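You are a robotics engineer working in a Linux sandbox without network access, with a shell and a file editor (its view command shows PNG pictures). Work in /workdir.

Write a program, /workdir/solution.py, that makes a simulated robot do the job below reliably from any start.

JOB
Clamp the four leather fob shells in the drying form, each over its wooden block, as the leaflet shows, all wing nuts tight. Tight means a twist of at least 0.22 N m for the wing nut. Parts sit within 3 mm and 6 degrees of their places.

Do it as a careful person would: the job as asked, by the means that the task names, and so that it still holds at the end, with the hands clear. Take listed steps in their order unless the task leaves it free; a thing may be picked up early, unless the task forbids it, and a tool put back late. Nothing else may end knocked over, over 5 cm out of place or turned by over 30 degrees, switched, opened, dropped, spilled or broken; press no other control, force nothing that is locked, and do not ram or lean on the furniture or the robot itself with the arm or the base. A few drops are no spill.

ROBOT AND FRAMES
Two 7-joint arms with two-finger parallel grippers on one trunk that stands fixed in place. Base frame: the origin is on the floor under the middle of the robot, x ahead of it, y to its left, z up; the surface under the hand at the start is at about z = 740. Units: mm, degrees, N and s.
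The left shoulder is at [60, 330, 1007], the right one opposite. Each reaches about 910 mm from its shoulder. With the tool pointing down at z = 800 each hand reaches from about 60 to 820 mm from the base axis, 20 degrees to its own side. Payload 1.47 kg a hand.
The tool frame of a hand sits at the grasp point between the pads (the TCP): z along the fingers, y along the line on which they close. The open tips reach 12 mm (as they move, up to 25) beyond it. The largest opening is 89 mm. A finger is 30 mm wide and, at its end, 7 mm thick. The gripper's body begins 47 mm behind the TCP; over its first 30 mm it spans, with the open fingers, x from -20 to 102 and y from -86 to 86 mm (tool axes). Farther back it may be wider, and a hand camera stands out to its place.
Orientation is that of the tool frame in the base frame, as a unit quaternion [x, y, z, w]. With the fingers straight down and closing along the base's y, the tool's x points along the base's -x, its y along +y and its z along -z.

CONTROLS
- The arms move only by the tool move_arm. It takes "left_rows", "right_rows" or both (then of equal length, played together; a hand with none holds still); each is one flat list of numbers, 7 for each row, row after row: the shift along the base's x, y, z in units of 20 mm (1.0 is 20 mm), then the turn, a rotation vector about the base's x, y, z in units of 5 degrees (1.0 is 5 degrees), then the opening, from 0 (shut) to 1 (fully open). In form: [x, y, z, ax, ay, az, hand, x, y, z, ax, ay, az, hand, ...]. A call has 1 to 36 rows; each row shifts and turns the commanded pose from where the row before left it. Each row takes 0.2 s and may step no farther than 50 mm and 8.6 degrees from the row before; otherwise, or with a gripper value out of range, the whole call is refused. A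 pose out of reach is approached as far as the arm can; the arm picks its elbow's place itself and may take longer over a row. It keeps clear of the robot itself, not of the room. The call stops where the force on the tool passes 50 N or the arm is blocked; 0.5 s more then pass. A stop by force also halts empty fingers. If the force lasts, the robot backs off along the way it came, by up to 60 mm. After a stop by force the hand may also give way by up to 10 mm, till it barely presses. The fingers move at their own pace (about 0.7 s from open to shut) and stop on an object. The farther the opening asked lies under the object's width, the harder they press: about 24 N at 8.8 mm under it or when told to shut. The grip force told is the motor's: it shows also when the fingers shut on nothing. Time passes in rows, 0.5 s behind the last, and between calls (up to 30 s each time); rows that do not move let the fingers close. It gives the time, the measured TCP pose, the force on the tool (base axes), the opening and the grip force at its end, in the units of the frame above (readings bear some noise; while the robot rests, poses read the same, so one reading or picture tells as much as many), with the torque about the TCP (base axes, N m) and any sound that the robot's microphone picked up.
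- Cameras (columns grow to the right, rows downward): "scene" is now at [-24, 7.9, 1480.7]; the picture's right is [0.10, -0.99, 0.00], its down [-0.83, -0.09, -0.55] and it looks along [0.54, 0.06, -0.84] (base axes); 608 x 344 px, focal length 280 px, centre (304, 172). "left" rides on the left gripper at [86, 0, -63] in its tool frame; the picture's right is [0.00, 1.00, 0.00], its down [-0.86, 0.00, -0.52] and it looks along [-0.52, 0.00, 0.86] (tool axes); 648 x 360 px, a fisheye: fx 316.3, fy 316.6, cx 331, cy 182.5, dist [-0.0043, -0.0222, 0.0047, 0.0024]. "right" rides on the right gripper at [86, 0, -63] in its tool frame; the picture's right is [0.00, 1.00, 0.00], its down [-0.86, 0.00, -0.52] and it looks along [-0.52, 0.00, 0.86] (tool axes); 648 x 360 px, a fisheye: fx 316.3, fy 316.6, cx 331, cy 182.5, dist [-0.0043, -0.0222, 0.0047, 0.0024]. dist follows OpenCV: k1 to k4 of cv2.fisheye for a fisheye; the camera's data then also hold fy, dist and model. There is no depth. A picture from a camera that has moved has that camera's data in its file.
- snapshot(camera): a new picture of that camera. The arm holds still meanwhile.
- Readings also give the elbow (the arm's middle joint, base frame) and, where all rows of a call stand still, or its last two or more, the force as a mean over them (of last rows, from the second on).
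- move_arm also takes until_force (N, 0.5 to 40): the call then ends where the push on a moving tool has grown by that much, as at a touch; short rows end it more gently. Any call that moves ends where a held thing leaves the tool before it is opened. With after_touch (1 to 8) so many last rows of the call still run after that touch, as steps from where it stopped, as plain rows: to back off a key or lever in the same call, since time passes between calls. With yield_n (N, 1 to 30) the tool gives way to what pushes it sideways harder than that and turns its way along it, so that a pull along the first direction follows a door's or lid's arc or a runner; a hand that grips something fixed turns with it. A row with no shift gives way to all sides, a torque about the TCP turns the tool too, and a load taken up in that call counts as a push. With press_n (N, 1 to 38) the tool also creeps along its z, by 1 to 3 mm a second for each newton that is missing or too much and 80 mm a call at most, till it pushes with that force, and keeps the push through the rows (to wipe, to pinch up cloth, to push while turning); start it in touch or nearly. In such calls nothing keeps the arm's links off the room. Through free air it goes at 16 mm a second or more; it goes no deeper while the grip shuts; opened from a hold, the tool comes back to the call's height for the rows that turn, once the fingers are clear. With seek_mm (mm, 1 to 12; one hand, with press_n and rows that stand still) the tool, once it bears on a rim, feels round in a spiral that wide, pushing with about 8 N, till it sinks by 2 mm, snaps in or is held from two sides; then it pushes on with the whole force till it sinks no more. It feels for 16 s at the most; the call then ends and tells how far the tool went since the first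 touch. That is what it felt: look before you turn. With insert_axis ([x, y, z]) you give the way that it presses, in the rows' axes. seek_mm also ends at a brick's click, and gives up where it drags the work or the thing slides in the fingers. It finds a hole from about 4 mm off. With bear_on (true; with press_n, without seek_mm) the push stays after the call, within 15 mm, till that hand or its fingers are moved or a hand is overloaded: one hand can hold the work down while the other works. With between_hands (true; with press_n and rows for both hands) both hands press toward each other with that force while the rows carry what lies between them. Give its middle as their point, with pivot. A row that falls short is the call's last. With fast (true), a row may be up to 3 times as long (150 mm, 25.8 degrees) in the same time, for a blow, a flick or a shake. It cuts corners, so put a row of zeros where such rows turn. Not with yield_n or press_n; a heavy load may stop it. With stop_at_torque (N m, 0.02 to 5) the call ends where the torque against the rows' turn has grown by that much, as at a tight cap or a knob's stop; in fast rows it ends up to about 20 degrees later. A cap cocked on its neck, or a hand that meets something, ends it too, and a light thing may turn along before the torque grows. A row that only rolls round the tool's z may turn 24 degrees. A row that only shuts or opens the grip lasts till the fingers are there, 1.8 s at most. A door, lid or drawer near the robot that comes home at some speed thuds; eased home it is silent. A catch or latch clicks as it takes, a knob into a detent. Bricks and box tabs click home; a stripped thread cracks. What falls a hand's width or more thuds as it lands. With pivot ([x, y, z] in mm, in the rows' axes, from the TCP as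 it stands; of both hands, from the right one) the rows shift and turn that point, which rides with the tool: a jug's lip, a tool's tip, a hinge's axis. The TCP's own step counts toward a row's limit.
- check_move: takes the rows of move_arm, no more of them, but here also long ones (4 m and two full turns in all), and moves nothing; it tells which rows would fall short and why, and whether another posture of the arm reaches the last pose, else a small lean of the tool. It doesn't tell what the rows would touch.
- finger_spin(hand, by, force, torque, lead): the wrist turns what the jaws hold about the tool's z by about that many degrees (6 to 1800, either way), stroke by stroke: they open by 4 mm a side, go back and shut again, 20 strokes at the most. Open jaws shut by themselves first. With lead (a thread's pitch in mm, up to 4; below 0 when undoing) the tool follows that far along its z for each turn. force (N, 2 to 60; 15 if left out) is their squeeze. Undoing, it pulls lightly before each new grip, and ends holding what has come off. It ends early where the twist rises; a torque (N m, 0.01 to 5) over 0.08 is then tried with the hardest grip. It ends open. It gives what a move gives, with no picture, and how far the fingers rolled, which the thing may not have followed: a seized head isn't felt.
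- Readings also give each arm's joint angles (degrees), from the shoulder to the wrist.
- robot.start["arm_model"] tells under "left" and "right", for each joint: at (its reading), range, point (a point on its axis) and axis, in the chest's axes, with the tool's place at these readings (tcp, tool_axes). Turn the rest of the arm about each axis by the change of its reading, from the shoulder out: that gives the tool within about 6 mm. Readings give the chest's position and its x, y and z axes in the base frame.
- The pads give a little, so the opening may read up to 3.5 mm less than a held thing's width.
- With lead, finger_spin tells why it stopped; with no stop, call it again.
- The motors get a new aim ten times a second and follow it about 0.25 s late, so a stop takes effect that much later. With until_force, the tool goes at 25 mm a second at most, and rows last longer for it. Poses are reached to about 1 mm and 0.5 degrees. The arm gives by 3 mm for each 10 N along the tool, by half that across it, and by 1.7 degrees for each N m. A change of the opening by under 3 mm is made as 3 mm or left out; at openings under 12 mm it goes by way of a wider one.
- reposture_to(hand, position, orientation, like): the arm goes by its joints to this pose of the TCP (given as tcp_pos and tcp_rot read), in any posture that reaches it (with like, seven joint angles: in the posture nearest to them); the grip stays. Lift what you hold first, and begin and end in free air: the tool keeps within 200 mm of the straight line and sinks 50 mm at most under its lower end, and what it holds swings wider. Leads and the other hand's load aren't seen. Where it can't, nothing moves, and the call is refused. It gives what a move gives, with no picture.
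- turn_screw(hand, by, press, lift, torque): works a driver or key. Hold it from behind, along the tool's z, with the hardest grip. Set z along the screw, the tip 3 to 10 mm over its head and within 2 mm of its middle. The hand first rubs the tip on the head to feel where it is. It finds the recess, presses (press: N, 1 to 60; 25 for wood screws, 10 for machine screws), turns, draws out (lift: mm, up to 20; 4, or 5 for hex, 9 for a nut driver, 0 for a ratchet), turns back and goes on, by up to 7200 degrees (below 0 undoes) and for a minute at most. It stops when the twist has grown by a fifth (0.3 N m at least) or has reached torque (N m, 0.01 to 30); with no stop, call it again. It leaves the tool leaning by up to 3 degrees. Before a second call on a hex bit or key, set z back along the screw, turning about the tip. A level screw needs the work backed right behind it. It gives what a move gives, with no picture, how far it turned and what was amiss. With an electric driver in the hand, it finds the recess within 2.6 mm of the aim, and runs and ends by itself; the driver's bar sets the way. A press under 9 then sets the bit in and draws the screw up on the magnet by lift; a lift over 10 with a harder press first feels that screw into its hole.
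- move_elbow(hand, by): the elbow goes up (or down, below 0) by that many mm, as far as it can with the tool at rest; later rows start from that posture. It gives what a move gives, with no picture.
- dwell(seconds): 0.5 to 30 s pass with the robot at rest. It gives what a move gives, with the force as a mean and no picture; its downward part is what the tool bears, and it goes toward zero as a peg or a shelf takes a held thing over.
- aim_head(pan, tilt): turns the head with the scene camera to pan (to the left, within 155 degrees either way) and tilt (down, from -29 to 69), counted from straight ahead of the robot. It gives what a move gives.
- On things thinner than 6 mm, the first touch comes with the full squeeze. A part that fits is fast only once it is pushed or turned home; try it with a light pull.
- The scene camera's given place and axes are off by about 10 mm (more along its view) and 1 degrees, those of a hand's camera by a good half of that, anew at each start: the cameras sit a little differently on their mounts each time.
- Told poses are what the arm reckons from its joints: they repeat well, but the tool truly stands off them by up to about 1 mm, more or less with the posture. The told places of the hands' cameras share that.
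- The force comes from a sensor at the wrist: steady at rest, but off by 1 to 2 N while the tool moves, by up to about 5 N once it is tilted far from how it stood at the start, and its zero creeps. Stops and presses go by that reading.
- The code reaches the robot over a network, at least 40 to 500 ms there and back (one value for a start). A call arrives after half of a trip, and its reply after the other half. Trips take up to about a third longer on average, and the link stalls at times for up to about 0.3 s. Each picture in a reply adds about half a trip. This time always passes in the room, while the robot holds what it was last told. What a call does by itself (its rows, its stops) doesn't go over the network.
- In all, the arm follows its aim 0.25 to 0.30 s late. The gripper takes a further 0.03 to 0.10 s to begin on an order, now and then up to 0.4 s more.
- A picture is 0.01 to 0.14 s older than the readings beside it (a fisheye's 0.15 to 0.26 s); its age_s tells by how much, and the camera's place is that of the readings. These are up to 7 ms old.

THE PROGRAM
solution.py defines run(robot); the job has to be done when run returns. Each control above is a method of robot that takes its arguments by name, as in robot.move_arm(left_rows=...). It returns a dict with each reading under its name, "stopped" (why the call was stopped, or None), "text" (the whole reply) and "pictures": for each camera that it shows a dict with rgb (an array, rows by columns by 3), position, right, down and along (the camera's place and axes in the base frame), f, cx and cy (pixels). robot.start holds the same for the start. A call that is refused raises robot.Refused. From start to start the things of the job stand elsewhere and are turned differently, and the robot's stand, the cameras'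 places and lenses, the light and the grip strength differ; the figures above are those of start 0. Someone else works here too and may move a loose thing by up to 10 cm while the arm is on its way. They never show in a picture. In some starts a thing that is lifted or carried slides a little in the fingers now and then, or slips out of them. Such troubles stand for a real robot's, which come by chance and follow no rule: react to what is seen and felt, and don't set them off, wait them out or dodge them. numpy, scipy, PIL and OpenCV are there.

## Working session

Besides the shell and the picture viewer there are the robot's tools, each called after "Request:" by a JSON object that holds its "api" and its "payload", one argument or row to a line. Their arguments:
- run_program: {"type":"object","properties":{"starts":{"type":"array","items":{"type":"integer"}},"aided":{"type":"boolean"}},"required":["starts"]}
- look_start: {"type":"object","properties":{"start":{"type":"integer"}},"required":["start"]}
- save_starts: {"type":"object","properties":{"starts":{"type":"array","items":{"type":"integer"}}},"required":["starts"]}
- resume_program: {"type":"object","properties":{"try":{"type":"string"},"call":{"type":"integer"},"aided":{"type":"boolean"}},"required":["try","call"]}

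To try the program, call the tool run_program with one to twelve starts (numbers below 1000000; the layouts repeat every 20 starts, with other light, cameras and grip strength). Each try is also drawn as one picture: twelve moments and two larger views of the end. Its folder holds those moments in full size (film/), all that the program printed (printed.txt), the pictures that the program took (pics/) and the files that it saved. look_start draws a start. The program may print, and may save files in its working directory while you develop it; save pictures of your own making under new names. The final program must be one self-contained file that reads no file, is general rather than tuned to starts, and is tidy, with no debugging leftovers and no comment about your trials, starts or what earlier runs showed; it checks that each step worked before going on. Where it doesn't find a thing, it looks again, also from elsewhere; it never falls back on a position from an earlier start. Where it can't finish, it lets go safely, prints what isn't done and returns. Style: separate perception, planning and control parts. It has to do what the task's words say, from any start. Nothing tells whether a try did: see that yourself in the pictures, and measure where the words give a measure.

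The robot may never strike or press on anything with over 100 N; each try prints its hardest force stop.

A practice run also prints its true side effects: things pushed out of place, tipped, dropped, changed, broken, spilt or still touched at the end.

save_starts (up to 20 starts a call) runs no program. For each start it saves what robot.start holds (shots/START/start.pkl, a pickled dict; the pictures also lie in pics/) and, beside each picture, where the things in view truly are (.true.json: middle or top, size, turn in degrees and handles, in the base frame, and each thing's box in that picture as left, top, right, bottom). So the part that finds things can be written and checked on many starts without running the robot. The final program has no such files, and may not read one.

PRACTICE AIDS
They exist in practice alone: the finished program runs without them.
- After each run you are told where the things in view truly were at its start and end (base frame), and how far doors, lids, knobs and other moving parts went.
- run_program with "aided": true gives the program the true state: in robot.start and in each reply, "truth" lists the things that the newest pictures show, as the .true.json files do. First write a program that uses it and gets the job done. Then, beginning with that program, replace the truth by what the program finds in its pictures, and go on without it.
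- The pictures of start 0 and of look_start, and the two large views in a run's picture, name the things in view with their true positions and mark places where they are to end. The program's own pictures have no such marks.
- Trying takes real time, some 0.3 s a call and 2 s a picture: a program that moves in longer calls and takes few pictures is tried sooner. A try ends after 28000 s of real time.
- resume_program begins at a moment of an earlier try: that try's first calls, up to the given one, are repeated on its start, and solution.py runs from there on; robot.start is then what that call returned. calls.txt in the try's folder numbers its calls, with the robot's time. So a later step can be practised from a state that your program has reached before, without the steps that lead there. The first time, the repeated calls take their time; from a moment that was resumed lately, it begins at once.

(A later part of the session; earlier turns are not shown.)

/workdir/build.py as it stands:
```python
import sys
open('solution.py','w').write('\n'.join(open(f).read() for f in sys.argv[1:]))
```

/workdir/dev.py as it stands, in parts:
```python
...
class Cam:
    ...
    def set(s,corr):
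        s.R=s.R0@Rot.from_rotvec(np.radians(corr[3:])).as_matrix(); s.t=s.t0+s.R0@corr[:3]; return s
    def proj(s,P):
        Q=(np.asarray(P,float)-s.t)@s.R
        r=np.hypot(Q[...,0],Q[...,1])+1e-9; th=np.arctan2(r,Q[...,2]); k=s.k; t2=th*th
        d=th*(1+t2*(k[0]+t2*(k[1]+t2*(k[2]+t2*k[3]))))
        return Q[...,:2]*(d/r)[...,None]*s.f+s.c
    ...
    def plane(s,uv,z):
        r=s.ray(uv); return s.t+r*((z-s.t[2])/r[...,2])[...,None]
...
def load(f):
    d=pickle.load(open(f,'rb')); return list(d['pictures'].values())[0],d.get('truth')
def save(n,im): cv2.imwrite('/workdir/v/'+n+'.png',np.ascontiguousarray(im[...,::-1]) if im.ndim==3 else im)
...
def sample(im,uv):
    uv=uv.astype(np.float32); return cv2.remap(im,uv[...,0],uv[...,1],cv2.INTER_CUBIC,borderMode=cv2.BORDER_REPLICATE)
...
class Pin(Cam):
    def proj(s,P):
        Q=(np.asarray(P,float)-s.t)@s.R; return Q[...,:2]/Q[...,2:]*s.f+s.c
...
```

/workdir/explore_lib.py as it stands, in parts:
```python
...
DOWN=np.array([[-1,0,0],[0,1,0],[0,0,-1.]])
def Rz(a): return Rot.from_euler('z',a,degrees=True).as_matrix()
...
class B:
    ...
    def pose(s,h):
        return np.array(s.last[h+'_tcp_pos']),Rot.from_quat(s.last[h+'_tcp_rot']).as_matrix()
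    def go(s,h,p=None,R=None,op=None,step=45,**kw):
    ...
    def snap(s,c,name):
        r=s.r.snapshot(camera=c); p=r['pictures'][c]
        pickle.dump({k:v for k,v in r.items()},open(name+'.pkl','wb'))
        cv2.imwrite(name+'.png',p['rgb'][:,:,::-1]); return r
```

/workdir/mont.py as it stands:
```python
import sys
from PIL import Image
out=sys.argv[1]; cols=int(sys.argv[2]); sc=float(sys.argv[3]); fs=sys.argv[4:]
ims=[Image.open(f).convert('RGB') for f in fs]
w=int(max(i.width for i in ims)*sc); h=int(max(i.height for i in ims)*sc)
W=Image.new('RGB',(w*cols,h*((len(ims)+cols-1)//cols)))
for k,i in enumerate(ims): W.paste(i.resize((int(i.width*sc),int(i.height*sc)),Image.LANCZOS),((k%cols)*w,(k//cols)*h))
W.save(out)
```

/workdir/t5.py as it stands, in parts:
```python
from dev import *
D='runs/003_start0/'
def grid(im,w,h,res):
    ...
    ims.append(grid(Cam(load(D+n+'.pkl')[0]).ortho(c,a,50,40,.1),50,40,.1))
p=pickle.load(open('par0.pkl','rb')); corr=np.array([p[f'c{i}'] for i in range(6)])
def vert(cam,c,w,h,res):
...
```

View /workdir/v/a.png

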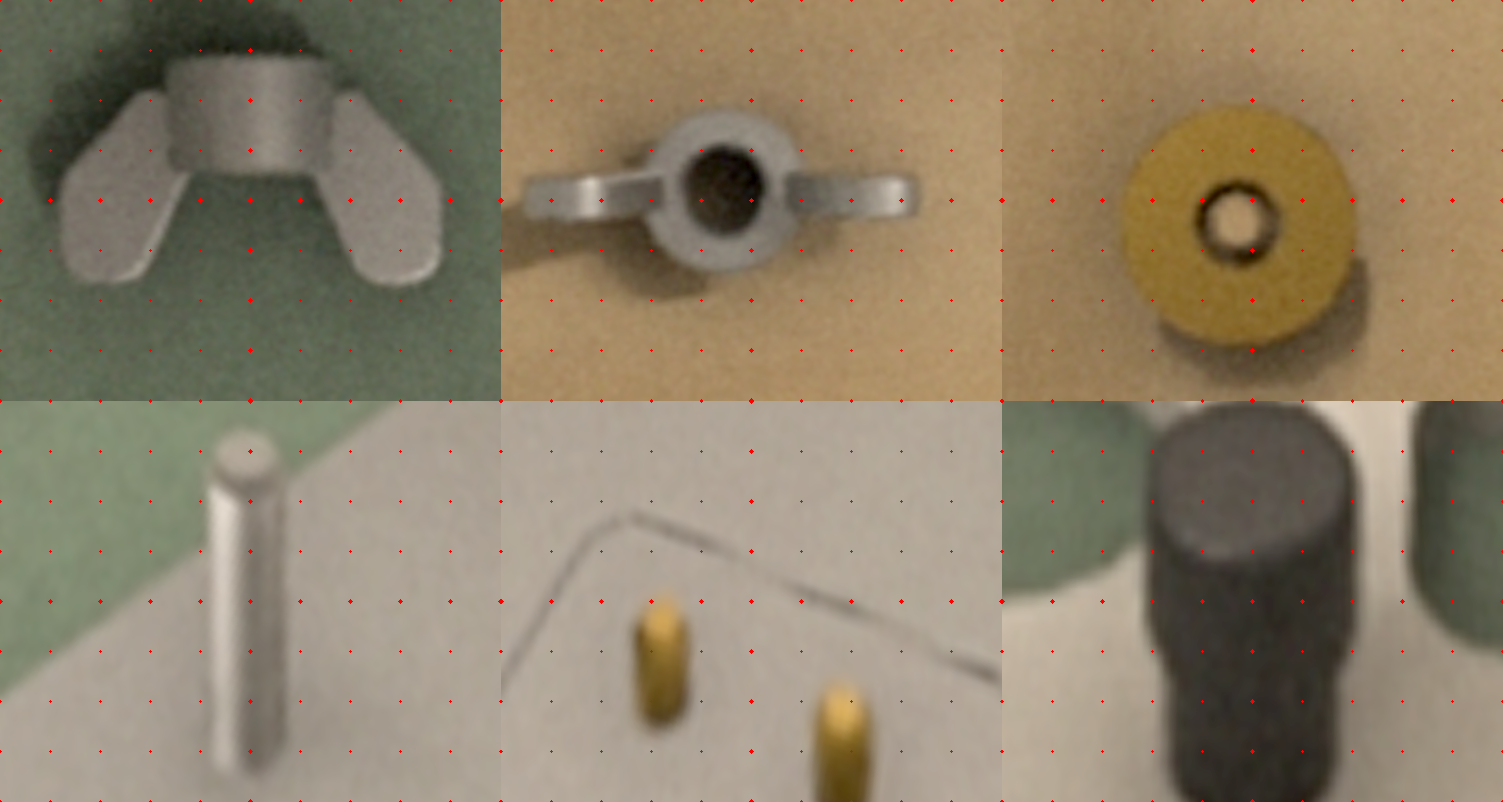

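```bash
cd /workdir; cat > e3.py <<'EOF'
def run(robot):
    b=B(robot)
    def el(h): print('   elbow',b.last[h+'_elbow'],b.last[h+'_joint angles'])
    def cam(h):
        p=robot.snapshot(camera=h)['pictures'][h]; t,R=b.pose(h)
        print('   cam in tool',(R.T@(p['position']-t)).round(2),(R.T@p['along']).round(4),(R.T@p['right']).round(4))
    el('right'); el('left')
    b.go('right',[450,-200,950],Rz(-90)@DOWN); el('right'); cam('right')
    b.last=robot.move_elbow(hand='right',by=100); print(b.last['text'][:200]); el('right'); cam('right')
    for p,y in [([500,-300,850],-90),([400,-100,850],-90),([600,-100,850],-60),([350,-350,800],-100),([500,-200,800],-200),([500,-200,800],-270),([500,-200,800],-180),([500,-200,800],-30),([380,-250,800],-90)]:
        b.go('right',p,Rz(y)@DOWN); el('right'); cam('right')
    print('small steps')
    for d in [.3,.3,.3,-.3,-.3,.5,1,-1,-.5]:
        p0,_=b.pose('right'); b.last=robot.move_arm(right_rows=[d/20,d/20,d/20,0,0,0,1]); print(d,(b.pose('right')[0]-p0).round(2))
    for d in [.2,.2,-.2,.5,-.5]:
        _,R0=b.pose('right'); b.last=robot.move_arm(right_rows=[0,0,0,d/5,0,d/5,1]); print(d,np.degrees(Rot.from_matrix(b.pose('right')[1]@R0.T).as_rotvec()).round(2))
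    b.go('right',[480,-360,800],Rz(-90)@DOWN)
    for o in [1,.8,.6,.45,.3,.2,0]:
        b.go('right',[480,-360,772],op=o)
        b.last=robot.move_arm(right_rows=[0,0,-.1,0,0,0,o]*16,until_force=3); 
        print('touch',o,b.last['right_finger_gap'],b.last['right_tcp_pos'],b.last['right_ft_force'],b.last['stopped'])
        b.last=robot.dwell(seconds=1); print('    ',b.last['right_tcp_pos'],b.last['right_ft_force'])
        b.go('right',[480,-360,780])
    b.go('right',[450,-200,900])
    print(robot.check_move(right_rows=[15,15,-5,0,0,0,1])['text'])
    b.go('left',[500,250,900],Rz(90)@DOWN,op=0); el('left')
    b.go('left',[629,260,820]); b.go('left',[629,260,772])
    b.last=robot.move_arm(left_rows=[0,-.1,0,0,0,0,0]*15,until_force=25); print(b.last['text'])
    b.go('left',[629,260,820])
    b.go('left',[500,250,900],op=1)
    q=robot.reposture_to(hand='left',position=[500,300,900],orientation=[float(x) for x in Rot.from_matrix(Rz(180)@DOWN).as_quat()],like=[0,0,0,110,0,60,0]); print(q['text']); b.last=q
    b.go('left',[560,180,850],Rz(110)@DOWN); b.snap('left','leaf_side')
    b.go('left',[600,330,950],Rz(-60)@Rz(0)@DOWN if 0 else Rz(110)@DOWN)
EOF
python3 build.py explore_lib.py e3.py
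```

```text
(no output)
```

Request:
{"api": "run_program", "payload": {
  "starts": [4],
  "aided": true
}}

```text
start 4: the program ran to its end; ended at 105 s after 77 calls; force stops 0; side effects: none; picture: runs/004_start4/film.png
truly, at the start (base frame, mm): drying form base middle [629.0, 103.0, 762.0], turned -94.0 degrees; oval form block middle [560.0, 289.0, 750.0], turned -180.0 degrees; square form block middle [577.0, 389.0, 753.0], turned -44.0 degrees; square form block middle [502.0, 336.0, 753.0], turned 90.0 degrees; oval form block middle [657.0, 392.0, 753.0], turned 68.0 degrees; oval leather shell middle [566.0, 475.0, 755.0], turned 90.0 degrees; square leather shell middle [708.0, 494.0, 752.0], turned 12.0 degrees; square leather shell middle [494.0, 475.0, 755.0], turned -90.0 degrees; oval leather shell middle [579.0, 635.0, 749.0], turned 74.0 degrees; clamp frame middle [431.0, 96.0, 759.0], turned -93.0 degrees; brass washer middle [434.0, -140.0, 756.0], turned 90.0 degrees; brass washer middle [498.0, -140.0, 756.0], turned 90.0 degrees; brass washer middle [562.0, -140.0, 756.0], turned 90.0 degrees; brass washer middle [626.0, -140.0, 756.0], turned 90.0 degrees; wing nut middle [450.0, -299.0, 748.0], turned 63.0 degrees; wing nut middle [498.0, -210.0, 757.0], turned 82.0 degrees
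truly, at the end (base frame, mm): drying form base middle [629.0, 92.0, 762.0], turned -94.0 degrees; oval form block middle [560.0, 289.0, 750.0], turned -180.0 degrees; square form block middle [577.0, 389.0, 753.0], turned -44.0 degrees; square form block middle [502.0, 336.0, 753.0], turned 90.0 degrees; oval form block middle [657.0, 392.0, 753.0], turned 68.0 degrees; oval leather shell middle [566.0, 475.0, 755.0], turned 90.0 degrees; square leather shell middle [708.0, 494.0, 752.0], turned 12.0 degrees; square leather shell middle [494.0, 475.0, 755.0], turned -90.0 degrees; oval leather shell middle [579.0, 635.0, 749.0], turned 74.0 degrees; clamp frame middle [431.0, 96.0, 759.0], turned -93.0 degrees; brass washer middle [434.0, -140.0, 756.0], turned 90.0 degrees; brass washer middle [498.0, -140.0, 756.0], turned 90.0 degrees; brass washer middle [562.0, -140.0, 756.0], turned 90.0 degrees; brass washer middle [626.0, -140.0, 756.0], turned 90.0 degrees; wing nut middle [450.0, -299.0, 748.0], turned 63.0 degrees; wing nut middle [498.0, -210.0, 757.0], turned 82.0 degrees
.9, -45.9, 127.8, 0.8, 51.7, -80.4] [] 88.7
   elbow [113.8, 317.1, 1298.8] [56.0, 0.9, -45.9, 127.8, 0.8, 51.7, -80.4]
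go left [629. 260. 820.] err [ 0.4 -1.1 -0.5] [ 0.2  0.2 -0.3] None [0.4, 0.0, 0.1] 0.0 [39.0, 36.0, -37.6, 100.6, 26.7, 52.9, -100.0] [] 90.1
go left [629. 260. 772.] err [0.  0.7 0.2] [-0.2 -0.2  0.1] None [-0.1, 0.2, -0.5] 0.0 [37.5, 40.8, -35.3, 101.6, 30.7, 47.7, -102.6] [] 91.2
time_s: 94.9
left_tcp_pos: [628.4, 238.8, 773.0]
left_tcp_rot: [0.709, -0.705, -0.004, -0.003]
left_ft_force: [0.0, 9.2, 0.7]
left_ft_torque: [0.22, -0.04, -0.06]
left_finger_gap: 0.0
left_grip_force: 21.2
left_joint angles: [39.5, 41.1, -35.1, 100.8, 29.7, 48.0, -99.0]
left_elbow: [253.1, 209.9, 1200.0]
right_tcp_pos: [449.9, -200.0, 899.9]
right_tcp_rot: [0.707, 0.707, 0.001, 0.001]
right_ft_force: [0.2, 0.0, -0.1]
right_ft_torque: [0.02, 0.03, 0.01]
right_finger_gap: 0.0
right_grip_force: 21.2
right_joint angles: [-2.2, -6.6, 20.3, 135.6, 2.9, 50.6, -73.9]
right_elbow: [75.7, -312.1, 1304.0]
left joints allow a turn about the tool's z of: [130.0, -290.0]
chest position: [0.0, 0.2, 1007.2]
chest axes: [[1.0, 0.0, 0.0], [0.0, 1.0, -0.0002], [0.0, 0.0002, 1.0]]
head pan, tilt: [6.2, 53.8]
go left [629. 260. 820.] err [ 0.  -8.4 -0.7] [-0.6  0.1 -0.5] None [-0.1, 0.2, -0.3] 0.0 [39.1, 35.8, -36.9, 100.7, 26.2, 52.6, -99.0] [] 96.2
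go left [500. 250. 900.] err [-0.1 -0.3  0. ] [-0.2 -0.1  0. ] None [0.0, 0.1, -0.1] 88.3 [58.7, 0.8, -48.5, 128.0, 1.0, 51.5, -80.6] [] 97.8
time_s: 100.3
left_tcp_pos: [499.8, 300.5, 899.7]
left_tcp_rot: [1.0, 0.003, 0.0, 0.0]
left_ft_force: [0.2, 0.0, -0.7]
left_ft_torque: [0.0, 0.02, 0.0]
left_finger_gap: 88.3
left_grip_force: 0.0
left_joint angles: [51.9, -0.9, -47.9, 129.4, -0.9, 51.3, 4.8]
left_elbow: [110.1, 330.0, 1301.0]
right_tcp_pos: [449.9, -200.1, 899.8]
right_tcp_rot: [0.707, 0.707, 0.001, 0.001]
right_ft_force: [0.1, -0.2, -0.3]
right_ft_torque: [0.03, 0.0, 0.0]
right_finger_gap: 0.0
right_grip_force: 20.9
right_joint angles: [-2.1, -6.6, 20.3, 135.6, 2.9, 50.6, -73.9]
right_elbow: [75.7, -312.1, 1304.0]
chest position: [0.0, -0.0, 1007.2]
chest axes: [[1.0, 0.0, 0.0], [0.0, 1.0, 0.0], [0.0, 0.0, 1.0]]
head pan, tilt: [6.2, 53.8]
go left [560. 180. 850.] err [ 0.8 -0.8  0.9] [ 0.3  0.1 -0.5] None [0.4, -0.2, -0.3] 88.3 [46.9, 21.2, -32.4, 113.4, 14.5, 49.5, -63.8] [] 102.8
go left [600. 330. 950.] err [-0.7 -0.6 -0.2] [-0.3 -0.1 -0. ] None [-0.3, -0.6, -0.2] 88.3 [32.9, 17.0, -37.1, 102.2, 11.6, 64.5, -78.0] [] 104.7
```

```bash
cd /workdir; cat runs/004_start4/printed.txt | grep -v '^right_\|^chest\|^head' | cut -c1-220
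```

```text
   elbow [78.0, -325.1, 1303.9] [36.3, -6.8, -6.7, 111.7, -0.8, 75.0, -150.2]
   elbow [31.1, 480.0, 1261.9] [66.7, -38.3, -38.6, 126.9, -22.8, 85.3, -143.3]
go right [ 450. -200.  950.] err [-0.3  0.4  0. ] [0.2 0.2 0.2] None [-0.2, -0.1, -0.4] 88.7 [24.7, -10.0, -6.0, 130.5, -0.9, 59.6, -70.9] [] 3.0
   elbow [63.0, -335.1, 1305.1] [24.7, -10.0, -6.0, 130.5, -0.9, 59.6, -70.9]
   cam in tool [ 86.98  -0.53 -62.85] [-5.160e-01 -1.000e-04  8.565e-01] [4.e-04 1.e+00 4.e-04]
time_s: 4.2
left_tcp_pos: [388.4, 251.5, 1058.1]
left_tcp_rot: [0.0, 1.0, 0.0, 0.0]
left_ft_force: [0.0, 0.1, -0.1]
left_ft_torque: [-0.03, 0.0, 0.0]
left_finger_gap: 88.7
left_grip_force: 0.0
left_jo
   elbow [63.0, -335.1, 1305.1] [24.7, -10.0, -6.0, 130.6, -0.9, 59.5, -71.1]
   cam in tool [ 87.07  -0.28 -62.83] [-0.5174  0.0009  0.8557] [-6.0e-04  1.0e+00 -1.4e-03]
go right [ 500. -300.  850.] err [ 0.7 -0.9  0.1] [-0.2 -0.1 -0.2] None [-0.1, 0.2, 0.2] 88.7 [17.4, 4.6, -13.6, 132.6, 1.2, 42.8, -86.9] [] 5.9
   elbow [134.8, -320.1, 1295.2] [17.4, 4.6, -13.6, 132.6, 1.2, 42.8, -86.9]
   cam in tool [ 86.93  -0.86 -62.37] [-5.169e-01  7.000e-04  8.560e-01] [-0.001   1.     -0.0014]
go right [ 400. -100.  850.] err [-0.7  1.5  0.1] [-0.1 -0.2 -0.4] None [-0.1, -0.2, 0.1] 88.7 [32.0, -0.9, 2.4, 139.2, -0.3, 41.5, -55.0] [] 7.8
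   elbow [100.0, -302.8, 1301.0] [32.0, -0.9, 2.4, 139.2, -0.3, 41.5, -55.0]
   cam in tool [ 87.41  -0.85 -62.73] [-0.5155  0.0021  0.8569] [ 0.0024  1.     -0.0011]
go right [ 600. -100.  850.] err [ 0.6 -1.1 -0.1] [-0.   0.2  0.3] None [0.1, -0.3, 0.0] 88.7 [23.6, 29.4, -0.7, 96.7, 0.4, 54.0, -97.6] [] 9.8
   elbow [234.1, -254.8, 1236.1] [23.6, 29.4, -0.7, 96.7, 0.4, 54.0, -97.6]
   cam in tool [ 87.73   0.15 -62.74] [-0.5176  0.0019  0.8556] [ 0.0014  1.     -0.0014]
go right [ 350. -350.  800.] err [-0.7  0.9  0.4] [ 0.3 -0.4 -0.1] None [0.1, -0.1, 0.0] 88.7 [8.3, -15.7, -13.8, 165.0, -6.8, 30.1, -79.0] [] 12.5
   elbow [31.9, -347.2, 1302.8] [8.3, -15.7, -13.8, 165.0, -6.8, 30.1, -79.0]
   cam in tool [ 87.14  -0.26 -62.47] [-5.180e-01  4.000e-04  8.554e-01] [9.e-04 1.e+00 0.e+00]
go right [ 500. -200.  800.] err [1.2 0.8 0.6] [0.2 0.3 0.2] None [0.1, 0.0, 0.0] 88.7 [18.4, 13.9, -1.9, 130.0, 1.1, 36.5, 35.4] [] 15.9
   elbow [175.9, -293.0, 1278.8] [18.4, 13.9, -1.9, 130.0, 1.1, 36.5, 35.4]
   cam in tool [ 85.22  -0.82 -62.43] [-0.5176  0.0017  0.8557] [ 2.1000e-03  1.0001e+00 -8.0000e-04]
go right [ 500. -200.  800.] err [-0.5 -1.  -0.3] [-0.3 -0.3 -0. ] None [-0.1, -0.1, -0.2] 88.7 [27.7, 13.6, -11.2, 131.0, 3.8, 35.4, 103.8] [] 18.6
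   elbow [170.0, -284.0, 1280.0] [27.7, 13.6, -11.2, 131.0, 3.8, 35.4, 103.8]
   cam in tool [ 85.06   0.54 -62.92] [-5.177e-01  3.000e-04  8.555e-01] [1.9e-03 1.0e+00 7.0e-04]
go right [ 500. -200.  800.] err [-0.2  1.  -0.5] [-0.1 -0.   0.1] None [0.0, -0.3, -0.1] 88.7 [15.4, 13.6, 1.2, 130.7, -0.6, 35.7, 17.0] [] 21.9
   elbow [174.9, -297.0, 1278.9] [15.4, 13.6, 1.2, 130.7, -0.6, 35.7, 17.0]
   cam in tool [ 85.5  -0.4 -62.7] [-0.5166 -0.0017  0.8563] [-0.001   1.      0.0015]
go right [ 500. -200.  800.] err [-0.5 -1.5 -0.4] [-0.3 -0.4 -0.1] None [-0.1, -0.1, -0.1] 88.7 [-5.2, 14.4, 21.5, 131.0, -9.8, 35.6, -126.3] [] 26.6
   elbow [181.0, -322.1, 1279.1] [-5.2, 14.4, 21.5, 131.0, -9.8, 35.6, -126.3]
   cam in tool [ 87.09   0.48 -62.77] [-5.179e-01  6.000e-04  8.555e-01] [-4.e-04  1.e+00 -9.e-04]
go right [ 380. -250.  800.] err [ 0.5 -0.5 -0.7] [ 0.2  0.  -0.1] None [0.1, 0.1, -0.2] 88.7 [-4.5, -7.5, 19.2, 157.2, 5.4, 29.9, -80.0] [] 29.2
   elbow [71.8, -314.0, 1304.1] [-4.5, -7.5, 19.2, 157.2, 5.4, 29.9, -80.0]
   cam in tool [ 87.08  -0.42 -62.55] [-0.5153  0.0017  0.8569] [ 5.0e-04  1.0e+00 -1.8e-03]
small steps
0.3 [-0.2  0.   0.9]
0.3 [ 1.   1.1 -0.3]
0.3 [-0.1 -0.1  0. ]
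-0.3 [0. 0. 0.]
-0.3 [-1.   0.   0.2]
0.5 [ 1.1  0.2 -0.1]
1 [0.9 0.8 1. ]
-1 [-1.1 -1.  -1. ]
-0.5 [-0.9  0.1  0.1]
0.2 [0. 0. 0.]
0.2 [0.57 0.08 0.49]
-0.2 [-0.57 -0.08 -0.49]
0.5 [ 0.65 -0.    0.65]
-0.5 [-0.49  0.   -0.49]
go right [ 480. -360.  800.] err [ 0.4 -0.4 -0.3] [0.1 0.1 0.3] None [-0.5, -0.4, 0.1] 88.7 [-13.7, 8.1, 9.4, 138.6, -2.2, 33.5, -92.9] [] 43.3
go right [ 480. -360.  772.] err [-0.6  0.6 -0.3] [-0.1  0.1  0. ] None [-0.2, -0.1, -0.2] 88.7 [-13.3, 12.3, 8.8, 139.3, -3.8, 28.7, -91.5] [] 44.2
touch 1 88.7 [480.0, -359.9, 752.3] [0.3, -0.1, 0.4] stopped in row 12 (right hand): the force on the tool changed by as much as was asked; the commanded pose now lies on the row's line, as far along as the tool got
     [480.0, -359.9, 752.3] [0.0, -0.3, 0.0]
go right [ 480. -360.  780.] err [-0.7  0.3 -0.8] [0. 0. 0.] None [0.0, -0.2, -0.3] 88.7 [-13.5, 11.1, 9.2, 139.3, -3.5, 29.8, -91.8] [] 49.8
go right [ 480. -360.  772.] err [0.8 0.5 0.6] [0. 0. 0.] None [-0.1, -0.1, 0.0] 70.7 [-13.4, 12.3, 9.0, 139.0, -3.9, 28.8, -91.5] [] 50.6
touch 0.8 70.7 [480.7, -359.6, 758.3] [0.2, -0.3, 0.6] stopped in row 9 (right hand): the force on the tool changed by as much as was asked; the commanded pose now lies on the row's line, as far along as the tool got
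     [480.6, -359.5, 758.3] [-0.1, 0.0, 0.4]
go right [ 480. -360.  780.] err [-0.9 -0.3 -0.2] [0. 0. 0.] None [-0.2, -0.2, 0.1] 70.7 [-13.7, 10.9, 9.3, 139.4, -3.4, 29.9, -91.9] [] 55.6
go right [ 480. -360.  772.] err [ 0.9 -0.2  0.8] [ 0.   0.  -0.3] None [0.0, -0.1, 0.3] 52.7 [-13.5, 12.3, 9.0, 139.1, -3.9, 28.8, -91.3] [] 56.5
touch 0.6 52.7 [481.0, -359.8, 762.5] [0.3, -0.1, 0.6] stopped in row 7 (right hand): the force on the tool changed by as much as was asked; the commanded pose now lies on the row's line, as far along as the tool got
     [480.9, -359.8, 762.5] [0.0, -0.3, 0.5]
go right [ 480. -360.  780.] err [-0.6  0.1 -0.6] [ 0.  -0.2 -0.1] None [0.0, -0.1, 0.0] 52.7 [-13.7, 11.0, 9.3, 139.3, -3.5, 29.8, -91.6] [] 61.0
go right [ 480. -360.  772.] err [ 0.8 -0.6  0.4] [-0.   0.   0.1] None [0.1, -0.4, 0.1] 40.0 [-13.6, 12.3, 9.1, 139.1, -3.9, 28.7, -91.4] [] 62.5
touch 0.45 40.0 [481.1, -360.7, 764.1] [0.0, -0.3, 0.2] stopped in row 6 (right hand): the force on the tool changed by as much as was asked; the commanded pose now lies on the row's line, as far along as the tool got
     [481.1, -360.7, 764.2] [0.0, -0.3, -0.1]
go right [ 480. -360.  780.] err [-1.1  0.4 -0.4] [0.  0.2 0. ] None [0.3, 0.1, 0.1] 40.0 [-13.7, 10.9, 9.4, 139.4, -3.5, 29.8, -91.6] [] 66.8
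go right [ 480. -360.  772.] err [ 0.3 -0.5  0.2] [ 0.  -0.2  0. ] None [0.0, -0.3, 0.0] 26.7 [-13.7, 12.3, 9.1, 139.2, -4.0, 28.6, -91.3] [] 68.4
touch 0.3 26.7 [480.5, -360.3, 765.0] [0.5, 0.0, 0.3] stopped in row 6 (right hand): the force on the tool changed by as much as was asked; the commanded pose now lies on the row's line, as far along as the tool got
     [480.5, -360.3, 765.0] [0.2, -0.1, -0.1]
go right [ 480. -360.  780.] err [-0.4  0.4 -0.1] [0. 0. 0.] None [0.2, 0.1, -0.2] 26.7 [-13.8, 11.0, 9.4, 139.3, -3.5, 29.9, -91.5] [] 72.7
go right [ 480. -360.  772.] err [ 0.5 -0.7  0.5] [0. 0. 0.] None [0.1, -0.1, -0.2] 18.0 [-13.7, 12.3, 9.2, 139.2, -4.0, 28.7, -91.3] [] 73.6
touch 0.2 18.0 [480.6, -360.3, 765.3] [0.1, -0.2, 0.6] stopped in row 6 (right hand): the force on the tool changed by as much as was asked; the commanded pose now lies on the row's line, as far along as the tool got
     [480.4, -360.3, 765.4] [0.0, -0.2, 0.5]
go right [ 480. -360.  780.] err [-0.4 -0.5 -0.2] [0. 0. 0.] None [0.0, 0.0, 0.1] 18.0 [-13.9, 11.0, 9.4, 139.3, -3.5, 29.8, -91.6] [] 77.8
go right [ 480. -360.  772.] err [0.4 0.5 0.2] [0. 0. 0.] None [0.0, -0.2, -0.1] 0.0 [-13.7, 12.3, 9.3, 139.2, -4.0, 28.6, -91.1] [] 79.3
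touch 0 0.0 [480.6, -359.3, 764.4] [0.0, 0.0, 0.4] stopped in row 6 (right hand): the force on the tool changed by as much as was asked; the commanded pose now lies on the row's line, as far along as the tool got
     [480.5, -359.3, 764.4] [0.0, -0.3, 0.2]
go right [ 480. -360.  780.] err [ 0.1  0.2 -0.1] [-0.   0.   0.1] None [0.2, 0.0, 0.2] 0.0 [-13.9, 11.0, 9.5, 139.3, -3.6, 29.8, -91.5] [] 83.6
go right [ 450. -200.  900.] err [-0.2  0.3 -0.5] [-0.1  0.1 -0.1] None [0.1, 0.1, -0.3] 0.0 [-2.1, -6.6, 20.4, 135.6, 2.8, 50.5, -73.6] [] 85.3
right hand would fall short: row 1 (row 1: the arm is stretched; short by 97.0 mm and 0.0 degrees; no clear posture reaches the last pose from here)
go left [500. 250. 900.] err [0.3 1.  0. ] [0.  0.2 0.2] None [-0.4, -0.1, -0.4] 0.0 [56.0, 0.9, -45.9, 127.8, 0.8, 51.7, -80.4] [] 88.7
   elbow [113.8, 317.1, 1298.8] [56.0, 0.9, -45.9, 127.8, 0.8, 51.7, -80.4]
go left [629. 260. 820.] err [ 0.4 -1.1 -0.5] [ 0.2  0.2 -0.3] None [0.4, 0.0, 0.1] 0.0 [39.0, 36.0, -37.6, 100.6, 26.7, 52.9, -100.0] [] 90.1
go left [629. 260. 772.] err [0.  0.7 0.2] [-0.2 -0.2  0.1] None [-0.1, 0.2, -0.5] 0.0 [37.5, 40.8, -35.3, 101.6, 30.7, 47.7, -102.6] [] 91.2
time_s: 94.9
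left_tcp_pos: [628.4, 238.8, 773.0]
left_tcp_rot: [0.709, -0.705, -0.004, -0.003]
left_ft_force: [0.0, 9.2, 0.7]
left_ft_torque: [0.22, -0.04, -0.06]
left_finger_gap: 0.0
left_grip_force: 21.2
left_joint angles: [39.5, 41.1, -35.1, 100.8, 29.7, 48.0, -99.0]
left_elbow: [253.1, 209.9, 1200.0]
left joints allow a turn about the tool's z of: [130.0, -290.0]
go left [629. 260. 820.] err [ 0.  -8.4 -0.7] [-0.6  0.1 -0.5] None [-0.1, 0.2, -0.3] 0.0 [39.1, 35.8, -36.9, 100.7, 26.2, 52.6, -99.0] [] 96.2
go left [500. 250. 900.] err [-0.1 -0.3  0. ] [-0.2 -0.1  0. ] None [0.0, 0.1, -0.1] 88.3 [58.7, 0.8, -48.5, 128.0, 1.0, 51.5, -80.6] [] 97.8
time_s: 100.3
left_tcp_pos: [499.8, 300.5, 899.7]
left_tcp_rot: [1.0, 0.003, 0.0, 0.0]
left_ft_force: [0.2, 0.0, -0.7]
left_ft_torque: [0.0, 0.02, 0.0]
left_finger_gap: 88.3
left_grip_force: 0.0
left_joint angles: [51.9, -0.9, -47.9, 129.4, -0.9, 51.3, 4.8]
left_elbow: [110.1, 330.0, 1301.0]
go left [560. 180. 850.] err [ 0.8 -0.8  0.9] [ 0.3  0.1 -0.5] None [0.4, -0.2, -0.3] 88.3 [46.9, 21.2, -32.4, 113.4, 14.5, 49.5, -63.8] [] 102.8
go left [600. 330. 950.] err [-0.7 -0.6 -0.2] [-0.3 -0.1 -0. ] None [-0.3, -0.6, -0.2] 88.3 [32.9, 17.0, -37.1, 102.2, 11.6, 64.5, -78.0] [] 104.7
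```

```bash
cd /workdir; mkdir -p src; cat > src/a_geometry.py <<'EOF'
"""Clamp four leather fob shells in the drying form.

The leaflet's order: blocks on their pins, shells over the blocks, clamp frame, washers, wing nuts.
Parts of this file: geometry, shapes, perception, planning, control, the job.
Units are mm, degrees and N. A pose is a 4 x 4 matrix in the base frame unless said otherwise.
"""
import itertools

import cv2
import numpy as np
from scipy.spatial.transform import Rotation

# ======================================================================================
# Geometry
# ======================================================================================

X, Y, Z = np.eye(3)


def turn(axis, degrees):
    return Rotation.from_rotvec(np.radians(degrees) * np.asarray(axis, float)).as_matrix()


def from_rotvec(degrees):
    return cv2.Rodrigues(np.radians(np.asarray(degrees, float)))[0]


def to_rotvec(rotation):
    return np.degrees(Rotation.from_matrix(rotation).as_rotvec())


def pose(place=(0, 0, 0), rotation=None):
    result = np.eye(4)
    result[:3, 3] = place
    if rotation is not None:
        result[:3, :3] = rotation
    return result


def level_pose(x, y, z, yaw=0.0):
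    return pose((x, y, z), turn(Z, yaw))


def inverse(T):
    return pose(-T[:3, :3].T @ T[:3, 3], T[:3, :3].T)


def carry(T, points):
    return np.asarray(points, float) @ T[:3, :3].T + T[:3, 3]


def shifted(T, shift):
    return pose(T[:3, 3] + shift, T[:3, :3])


def nudged(T, step):
    """T shifted by step[:3] and turned about its origin by step[3:], both along the outer axes."""
    return pose(T[:3, 3] + step[:3], from_rotvec(step[3:6]) @ T[:3, :3])


def difference(to, start):
    """The step that takes start to `to`, as nudged() reads it."""
    return np.r_[to[:3, 3] - start[:3, 3], to_rotvec(to[:3, :3] @ start[:3, :3].T)]


def norm(vector):
    return float(np.linalg.norm(vector))


def unit(vectors):
    return vectors / (np.linalg.norm(vectors, axis=-1, keepdims=True) + 1e-12)


def wrap(degrees):
    return (degrees + 180.0) % 360.0 - 180.0


def azimuth(vector):
    return float(np.degrees(np.arctan2(vector[1], vector[0])))


def heading_vector(degrees):
    return turn(Z, degrees)[:, 0]


def angle_between(a, b):
    return float(np.degrees(np.arccos(np.clip(unit(a) @ unit(b), -1, 1))))


def tilt(T):
    return angle_between(T[:3, 2], Z)


def swing(a, b):
    """The smallest rotation that takes direction a to direction b."""
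    return turn(unit(np.cross(a, b)), angle_between(a, b))


def apart(A, B):
    """Level distance between two poses."""
    return norm(A[:2, 3] - B[:2, 3])

EOF
cat > t6.py <<'EOF'
import pickle,numpy as np
from scipy.spatial.transform import Rotation as Rot
o=[]
for s in range(20):
    d=pickle.load(open(f'shots/{s}/start.pkl','rb'))
    for c in ['left','right']:
        p=d['pictures'][c]; R=Rot.from_quat(d[c+'_tcp_rot']).as_matrix(); t=np.array(d[c+'_tcp_pos'])
        m=d['arm_model'][c]; t2=np.array(m['tcp'])+[0,0,1007]; R2=np.array(m['tool_axes']).T
        o.append(np.r_[R.T@(p['position']-t),R.T@p['along'],R2.T@(p['position']-t2),R2.T@p['along']])
o=np.array(o); print(o.mean(0).round(4),o.std(0).round(4))
from dev import *
from scipy.optimize import least_squares
d=pickle.load(open('shots/0/start.pkl','rb')); c=Pin(d['pictures']['scene'])
uv=np.array([[200,75],[1268,215],[1060,972],[160,815]])/8+[260,10]-.44
B=c.plane(uv[2:],740); print(B)
e=B[0]-B[1]; w=np.linalg.norm(e); e/=w; n=np.cross(e,[0,0,1]); n*=np.sign(n[0])
f=lambda x:(c.proj(B[::-1]+x[0]*(n*np.sin(x[1])+np.array([0,0,1])*np.cos(x[1])))-uv[:2]).ravel()
r=least_squares(f,[300,.3]); print(w,r.x[0],np.degrees(r.x[1]),r.fun)
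EOF
python3 t6.py
```

```text
[ 8.60813e+01  9.95000e-02 -6.29559e+01 -5.17200e-01  1.00000e-04
  8.55900e-01  8.61172e+01  1.72000e-01 -6.29407e+01 -5.17200e-01
  3.00000e-04  8.55800e-01] [7.078e-01 5.626e-01 7.121e-01 9.000e-04 1.100e-03 6.000e-04 7.133e-01
 5.675e-01 7.067e-01 9.000e-04 8.000e-04 5.000e-04]
[[ 659.27926272 -232.115409    740.        ]
 [ 713.86664068  173.98411565  740.        ]]
409.7518831608311 300.53930711090214 26.413728666555198 [0.64819906 0.20359737 1.04958933 0.14185696]
```

```bash
cd /workdir; cat > core_dev.py <<'EOF'
exec(open('/workdir/src/a_geometry.py').read())
OUTLINE, HOLE, RIM, LINE = range(4)
def outline(circles, grow=0.0, step=2.5):
    circles = np.array(circles, float)
    if len(circles) == 1:
        sides = [0.0]
    else:
        runs = np.roll(circles, -1, 0) - circles
        sides = np.arctan2(runs[:, 1], runs[:, 0]) - np.arccos(-runs[:, 2] / np.hypot(runs[:, 0], runs[:, 1]))
    points, normals = [], []
    for i, (x, y, r) in enumerate(circles):
        sweep = (sides[i] - sides[i - 1]) % (2 * np.pi) or 2 * np.pi
        count = int(max(sweep * r / step, sweep * 3) + 1)
        angles = sides[i - 1] + sweep * (np.arange(count) + 0.5) / count
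        normals.append(np.c_[np.cos(angles), np.sin(angles)])
        points.append((x, y) + (r + grow) * normals[-1])
        if len(circles) > 1:
            side = np.array([np.cos(sides[i]), np.sin(sides[i])])
            ends = [c[:2] + (c[2] + grow) * side for c in (circles[i], circles[(i + 1) % len(circles)])]
            count = int(norm(ends[1] - ends[0]) / step + 1)
            points.append(np.linspace(*ends, 2 * count + 1)[1::2])
            normals.append(np.tile(side, (count, 1)))
    return np.vstack(points), np.vstack(normals)
def oblong(length, width, radius):
    return [(i * (length / 2 - radius), j * (width / 2 - radius), radius) for i, j in ((1, 1), (-1, 1), (-1, -1), (1, -1))]
def at_height(points, z): return np.c_[points, np.full(len(points), z)]
def solid(circles, profile): return np.vstack([at_height(outline(circles, grow)[0], z) for z, grow in profile])
def domed(bottom, top, fillet, grow=0.0):
    angles = np.radians([0, 20, 40, 60, 75, 90])
    return [(bottom, grow)] + [(top - fillet * (1 - np.sin(a)), grow - fillet * (1 - np.cos(a))) for a in angles]
def mark(circles, z, style, grow=0.0, face=1, inward=False, step=2.5):
    p,n=outline(circles,grow,step); return np.c_[at_height(p,z),at_height(-n if inward else n,0),np.full(len(p),face),np.full(len(p),style)]
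class Shape:
    def __init__(s,solids,marks=()): s.solids=solids; s.marks=np.vstack(marks) if len(marks) else np.zeros((0,8))
    def contour(s,cam,T,step=3.):
        hulls=[]
        for P in s.solids:
            uv=cam.proj(carry(T,P)); i=cv2.convexHull(uv.astype(np.float32),returnPoints=False)[:,0]; hulls.append((P[i],uv[i]))
        out=[]
        for k,(P,uv) in enumerate(hulls):
            e=np.roll(uv,-1,0)-uv; L=np.linalg.norm(e,axis=1); cum=np.r_[0,np.cumsum(L)]
            at=np.arange(step/2,cum[-1],step); i=np.searchsorted(cum,at)-1; w=((at-cum[i])/L[i])[:,None]
            Q=P[i]+w*(np.roll(P,-1,0)-P)[i]; n=unit(np.c_[e[i,1],-e[i,0]]); q=uv[i]+w*e[i]; keep=np.ones(len(Q),bool)
            for j,(_,o) in enumerate(hulls):
                if j!=k:
                    eo=np.roll(o,-1,0)-o; no=unit(np.c_[eo[:,1],-eo[:,0]])
                    keep&=(q@no.T-(o*no).sum(1)).max(1)>1
            out.append(np.c_[Q,n,np.full(len(Q),OUTLINE)][keep])
        m=s.marks
        if len(m):
            W=carry(T,m[:,:3]); vis=(unit(cam.t-W)@T[:3,2])*m[:,6]>.3; m=m[vis]; W=W[vis]; uv=cam.proj(W)
            N=m[:,3:6]@T[:3,:3].T; t=cam.proj(W+.1*np.cross(T[:3,2],N))-uv; n=unit(np.c_[t[:,1],-t[:,0]]); n*=np.sign(((cam.proj(W+.1*N)-uv)*n).sum(1))[:,None]
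            out.append(np.c_[m[:,:3],n,m[:,7]])
        out=np.vstack(out); return out[:,:3],out[:,3:5],out[:,5].astype(int)
EOF
cat > t7.py <<'EOF'
from dev import *
import dev
exec(open('core_dev.py').read())
from scipy.optimize import least_squares
from scipy.spatial import cKDTree
D='runs/003_start0/'
p0=pickle.load(open('par0.pkl','rb')); corr=np.array([p0[f'c{i}'] for i in range(6)])
def edges(cam,shape,T,w):
    P,n,K=shape.contour(cam,T); uv=cam.proj(carry(T,P)); s=np.arange(-w-1.5,w+1.51,.25)
    im=cv2.GaussianBlur(cam.rgb.astype(np.float32),(0,0),.8); pr=sample(im,uv[:,None]+s[None,:,None]*n[:,None])
    a,b=pr[:,2:-10],pr[:,10:-2]; m=(a+b).mean(2)/2+15; dl=(b-a).mean(2)/m; ch=lambda c:c/(c.mean(2,keepdims=True)+15)
    dc=np.linalg.norm(ch(a)-ch(b),axis=2)
    e=np.where((K==HOLE)[:,None],(b-a).mean(2)/60,np.hypot(dl,2*dc)); j=e.argmax(1); ok=(e.max(1)>.08)&(j>0)&(j<e.shape[1]-1)
    return (uv+n*s[6:-6][j][:,None])[ok],K[ok]
def fit(name,nv,build,par,c,yaw,corr,free_cam=False,fix=(),R0=np.eye(3)):
    cams=[Cam(load(D+f'd_{name}{j}.pkl')[0],corr) for j in range(nv)]
    T0=pose(c,turn(Z,yaw)@R0); par=dict(par); par.update(x=0,y=0,z=0,rx=0,ry=0,rz=0,**{f'c{i}':corr[i] for i in range(6)})
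    def st(p):
        for cm in cams: cm.set(np.array([p[f'c{i}'] for i in range(6)]))
        return build(p),nudged(T0,np.array([p[k] for k in 'x y z rx ry rz'.split()],float))
    for it,w in enumerate([9,6,4,2.5,2,2]):
        sh,T=st(par); obs=[edges(cm,sh,T,w) for cm in cams]
        free=['x','y','rz']+(['c0','c1'] if free_cam else [])
        if it>=2: free=[k for k in par if k not in fix and (k not in [f'c{i}' for i in range(6)] or free_cam and k in('c0','c1','c2'))]
        def res(x):
            p=dict(par); p.update(zip(free,x)); sh,T=st(p); r=[]
            for cm,(q,K) in zip(cams,obs):
                P,n,Km=sh.contour(cm,T,1.); uv=cm.proj(carry(T,P)); i=cKDTree(np.c_[uv,Km*50]).query(np.c_[q,K*50])[1]; r.append(((q-uv[i])*n[i]).sum(1))
            return np.concatenate(r+[.3*(x-[par[k] for k in free])])
        x0=np.array([par[k] for k in free],float)
        o=least_squares(lambda d:res(x0+d-1),np.ones(len(x0)),loss='cauchy',f_scale=.7,diff_step=.03,max_nfev=12); par.update(zip(free,x0+o.x-1))
    print(name,{k:round(float(v),2) for k,v in par.items()},np.median(abs(o.fun)).round(2))
    sh,T=st(par); ims=[]
    for cm in cams[:5]:
        P,n,K=sh.contour(cm,T); uv=cm.proj(carry(T,P)); h=80 if name in('sq','ov') else 100 if 's'==name[-1] else 50; c=np.round(uv.mean(0)).astype(int)-h; f=160/h
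        im=cv2.resize(cm.rgb[c[1]:c[1]+2*h,c[0]:c[0]+2*h],(320,320),interpolation=cv2.INTER_CUBIC)
        for u in uv: cv2.circle(im,tuple(np.round((u-c+.5)*f-.5).astype(int)),1,(0,255,255),-1)
        ims.append(im)
    return np.hstack(ims),np.array([par[f'c{i}'] for i in range(6)])
def blk(c,p,h): return Shape([solid(c,domed(0,14,p['f']))],[mark([(x,0,p['hr'])],14,HOLE,step=1) for x in h])
egg=lambda p:[(-11,0,p['r1']),(p['x2'],0,p['r2'])]
R=[]
R.append(fit('sq',5,lambda p:blk(oblong(p['l'],p['w'],7),p,(-p['h'],p['h'])),dict(l=52,w=33,f=5,hr=3.2,h=10.3),[466,210,746],-88,corr,fix=('rx','ry'))[0])
R.append(fit('ov',5,lambda p:blk(egg(p),p,(p['h1'],p['h2'])),dict(r1=17.5,r2=13,x2=15.4,f=5,hr=3.2,h1=-14,h2=17),[531,177,746],-36,corr,fix=('rx','ry'))[0])
def shl(c,p): return Shape([solid(c,[(0,p['g']),(p['t'],p['g'])]),solid(c,domed(2,17,p['f'],3))])
R.append(fit('ovs',5,lambda p:shl([(-11,0,17.5),(p['x2'],0,p['r2'])],p),dict(x2=15.4,r2=13,g=12.5,t=2,f=8),[325,430,740],-92,corr,fix=('rx','ry'))[0])
R.append(fit('sqs',5,lambda p:shl(oblong(p['l'],33,7),p),dict(l=52,g=12.5,t=2,f=8),[393,325,746],-90,corr,fix=('rx','ry'))[0])
im,c2=fit('wash',6,lambda p:Shape([solid([(0,0,p['r'])],[(0,-.4),(.5,0),(3.5,0),(4,-.4)])],[mark([(0,0,p['hr'])],4,HOLE,step=1)]),dict(r=12,hr=4.4),[398,-290,754],0,np.array([0,0,0,0,0,0.]),True,fix=('rx','ry','rz','z')); R.append(im)
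def nut(p):
    W=np.array([(7,3.2),(p['a'],3.2),(17.3,p['b']),(19,13),(19,p['c']),(p['d'],22),(p['e'],22),(p['g'],20.5),(p['i'],11.5)])
    return Shape([solid([(0,0,p['r'])],[(0,0),(p['h'],p['tp'])])]+[np.vstack([np.c_[s*W[:,0],np.full(len(W),y*p['t']),W[:,1]] for y in(-1,1)]) for s in(-1,1)],[mark([(0,0,p['hr'])],p['h'],HOLE,step=1)] if p.get('up') else [])
NP=dict(a=10.3,b=10,c=19.3,d=16.5,e=12.3,g=10.5,i=6.5,r=8.3,h=11,tp=-.3,t=1.9,hr=4.2)
R0=turn(X,90); a=turn(Z,164)@R0@Z
R.append(fit('lie',6,nut,NP,np.array([415,-462,748.4])-11*a,164,c2,True,R0=R0,fix=('hr',))[0])
R.append(fit('nut',6,nut,dict(NP,up=1),[398,-360,746],82,c2,True,fix=('rx','ry','up','z'))[0])
save('a',np.vstack(R[:4])); save('b',np.vstack(R[4:]))
EOF
time python3 t7.py
```

```text
sq {'l': 51.93, 'w': 32.88, 'f': 5.29, 'hr': 3.14, 'h': 10.05, 'x': -0.14, 'y': 0.47, 'z': 0.53, 'rx': 0.0, 'ry': 0.0, 'rz': -0.06, 'c0': -0.69, 'c1': 2.59, 'c2': 0.51, 'c3': -0.5, 'c4': -0.04, 'c5': 0.32} 0.26
ov {'r1': 17.32, 'r2': 12.9, 'x2': 15.98, 'f': 5.37, 'hr': 3.11, 'h1': -15.81, 'h2': 14.34, 'x': -0.79, 'y': 0.43, 'z': 0.47, 'rx': 0.0, 'ry': 0.0, 'rz': 0.01, 'c0': -0.69, 'c1': 2.59, 'c2': 0.51, 'c3': -0.5, 'c4': -0.04, 'c5': 0.32} 0.25
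ovs {'x2': 15.81, 'r2': 13.0, 'g': 13.35, 't': 0.17, 'f': 9.44, 'x': -0.42, 'y': 0.16, 'z': 2.48, 'rx': 0.0, 'ry': 0.0, 'rz': -0.44, 'c0': -0.69, 'c1': 2.59, 'c2': 0.51, 'c3': -0.5, 'c4': -0.04, 'c5': 0.32} 0.25
sqs {'l': 52.2, 'g': 13.17, 't': 1.7, 'f': 7.15, 'x': -0.11, 'y': 0.42, 'z': 0.23, 'rx': 0.0, 'ry': 0.0, 'rz': -0.08, 'c0': -0.69, 'c1': 2.59, 'c2': 0.51, 'c3': -0.5, 'c4': -0.04, 'c5': 0.32} 0.24
wash {'r': 12.33, 'hr': 4.5, 'x': -0.77, 'y': 1.01, 'z': 0.0, 'rx': 0.0, 'ry': 0.0, 'rz': 1.28, 'c0': 3.55, 'c1': 0.78, 'c2': -4.36, 'c3': 0.0, 'c4': 0.0, 'c5': 0.0} 0.27
lie {'a': 11.21, 'b': 9.85, 'c': 19.56, 'd': 16.78, 'e': 12.36, 'g': 10.17, 'i': 6.1, 'r': 7.35, 'h': 11.22, 'tp': -0.39, 't': 0.25, 'hr': 4.2, 'x': -0.42, 'y': 0.88, 'z': 1.31, 'rx': 0.09, 'ry': -0.32, 'rz': -0.02, 'c0': 3.58, 'c1': 0.59, 'c2': -0.12, 'c3': 0.0, 'c4': 0.0, 'c5': 0.0} 0.31
nut {'a': 11.29, 'b': 9.09, 'c': 18.79, 'd': 16.2, 'e': 16.13, 'g': 10.98, 'i': 6.54, 'r': 8.54, 'h': 9.85, 'tp': -0.07, 't': 1.7, 'hr': 4.37, 'up': 1.0, 'x': -0.89, 'y': 0.81, 'z': 0.0, 'rx': 0.0, 'ry': 0.0, 'rz': 0.07, 'c0': 3.42, 'c1': 0.34, 'c2': -1.52, 'c3': 0.0, 'c4': 0.0, 'c5': 0.0} 0.29
real	0m17.982s
user	0m21.067s
sys	0m0.380s
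```

```bash
cd /workdir; python3 mont.py v/c.png 1 0.85 v/a.png v/b.png
```

```text
(no output)
```

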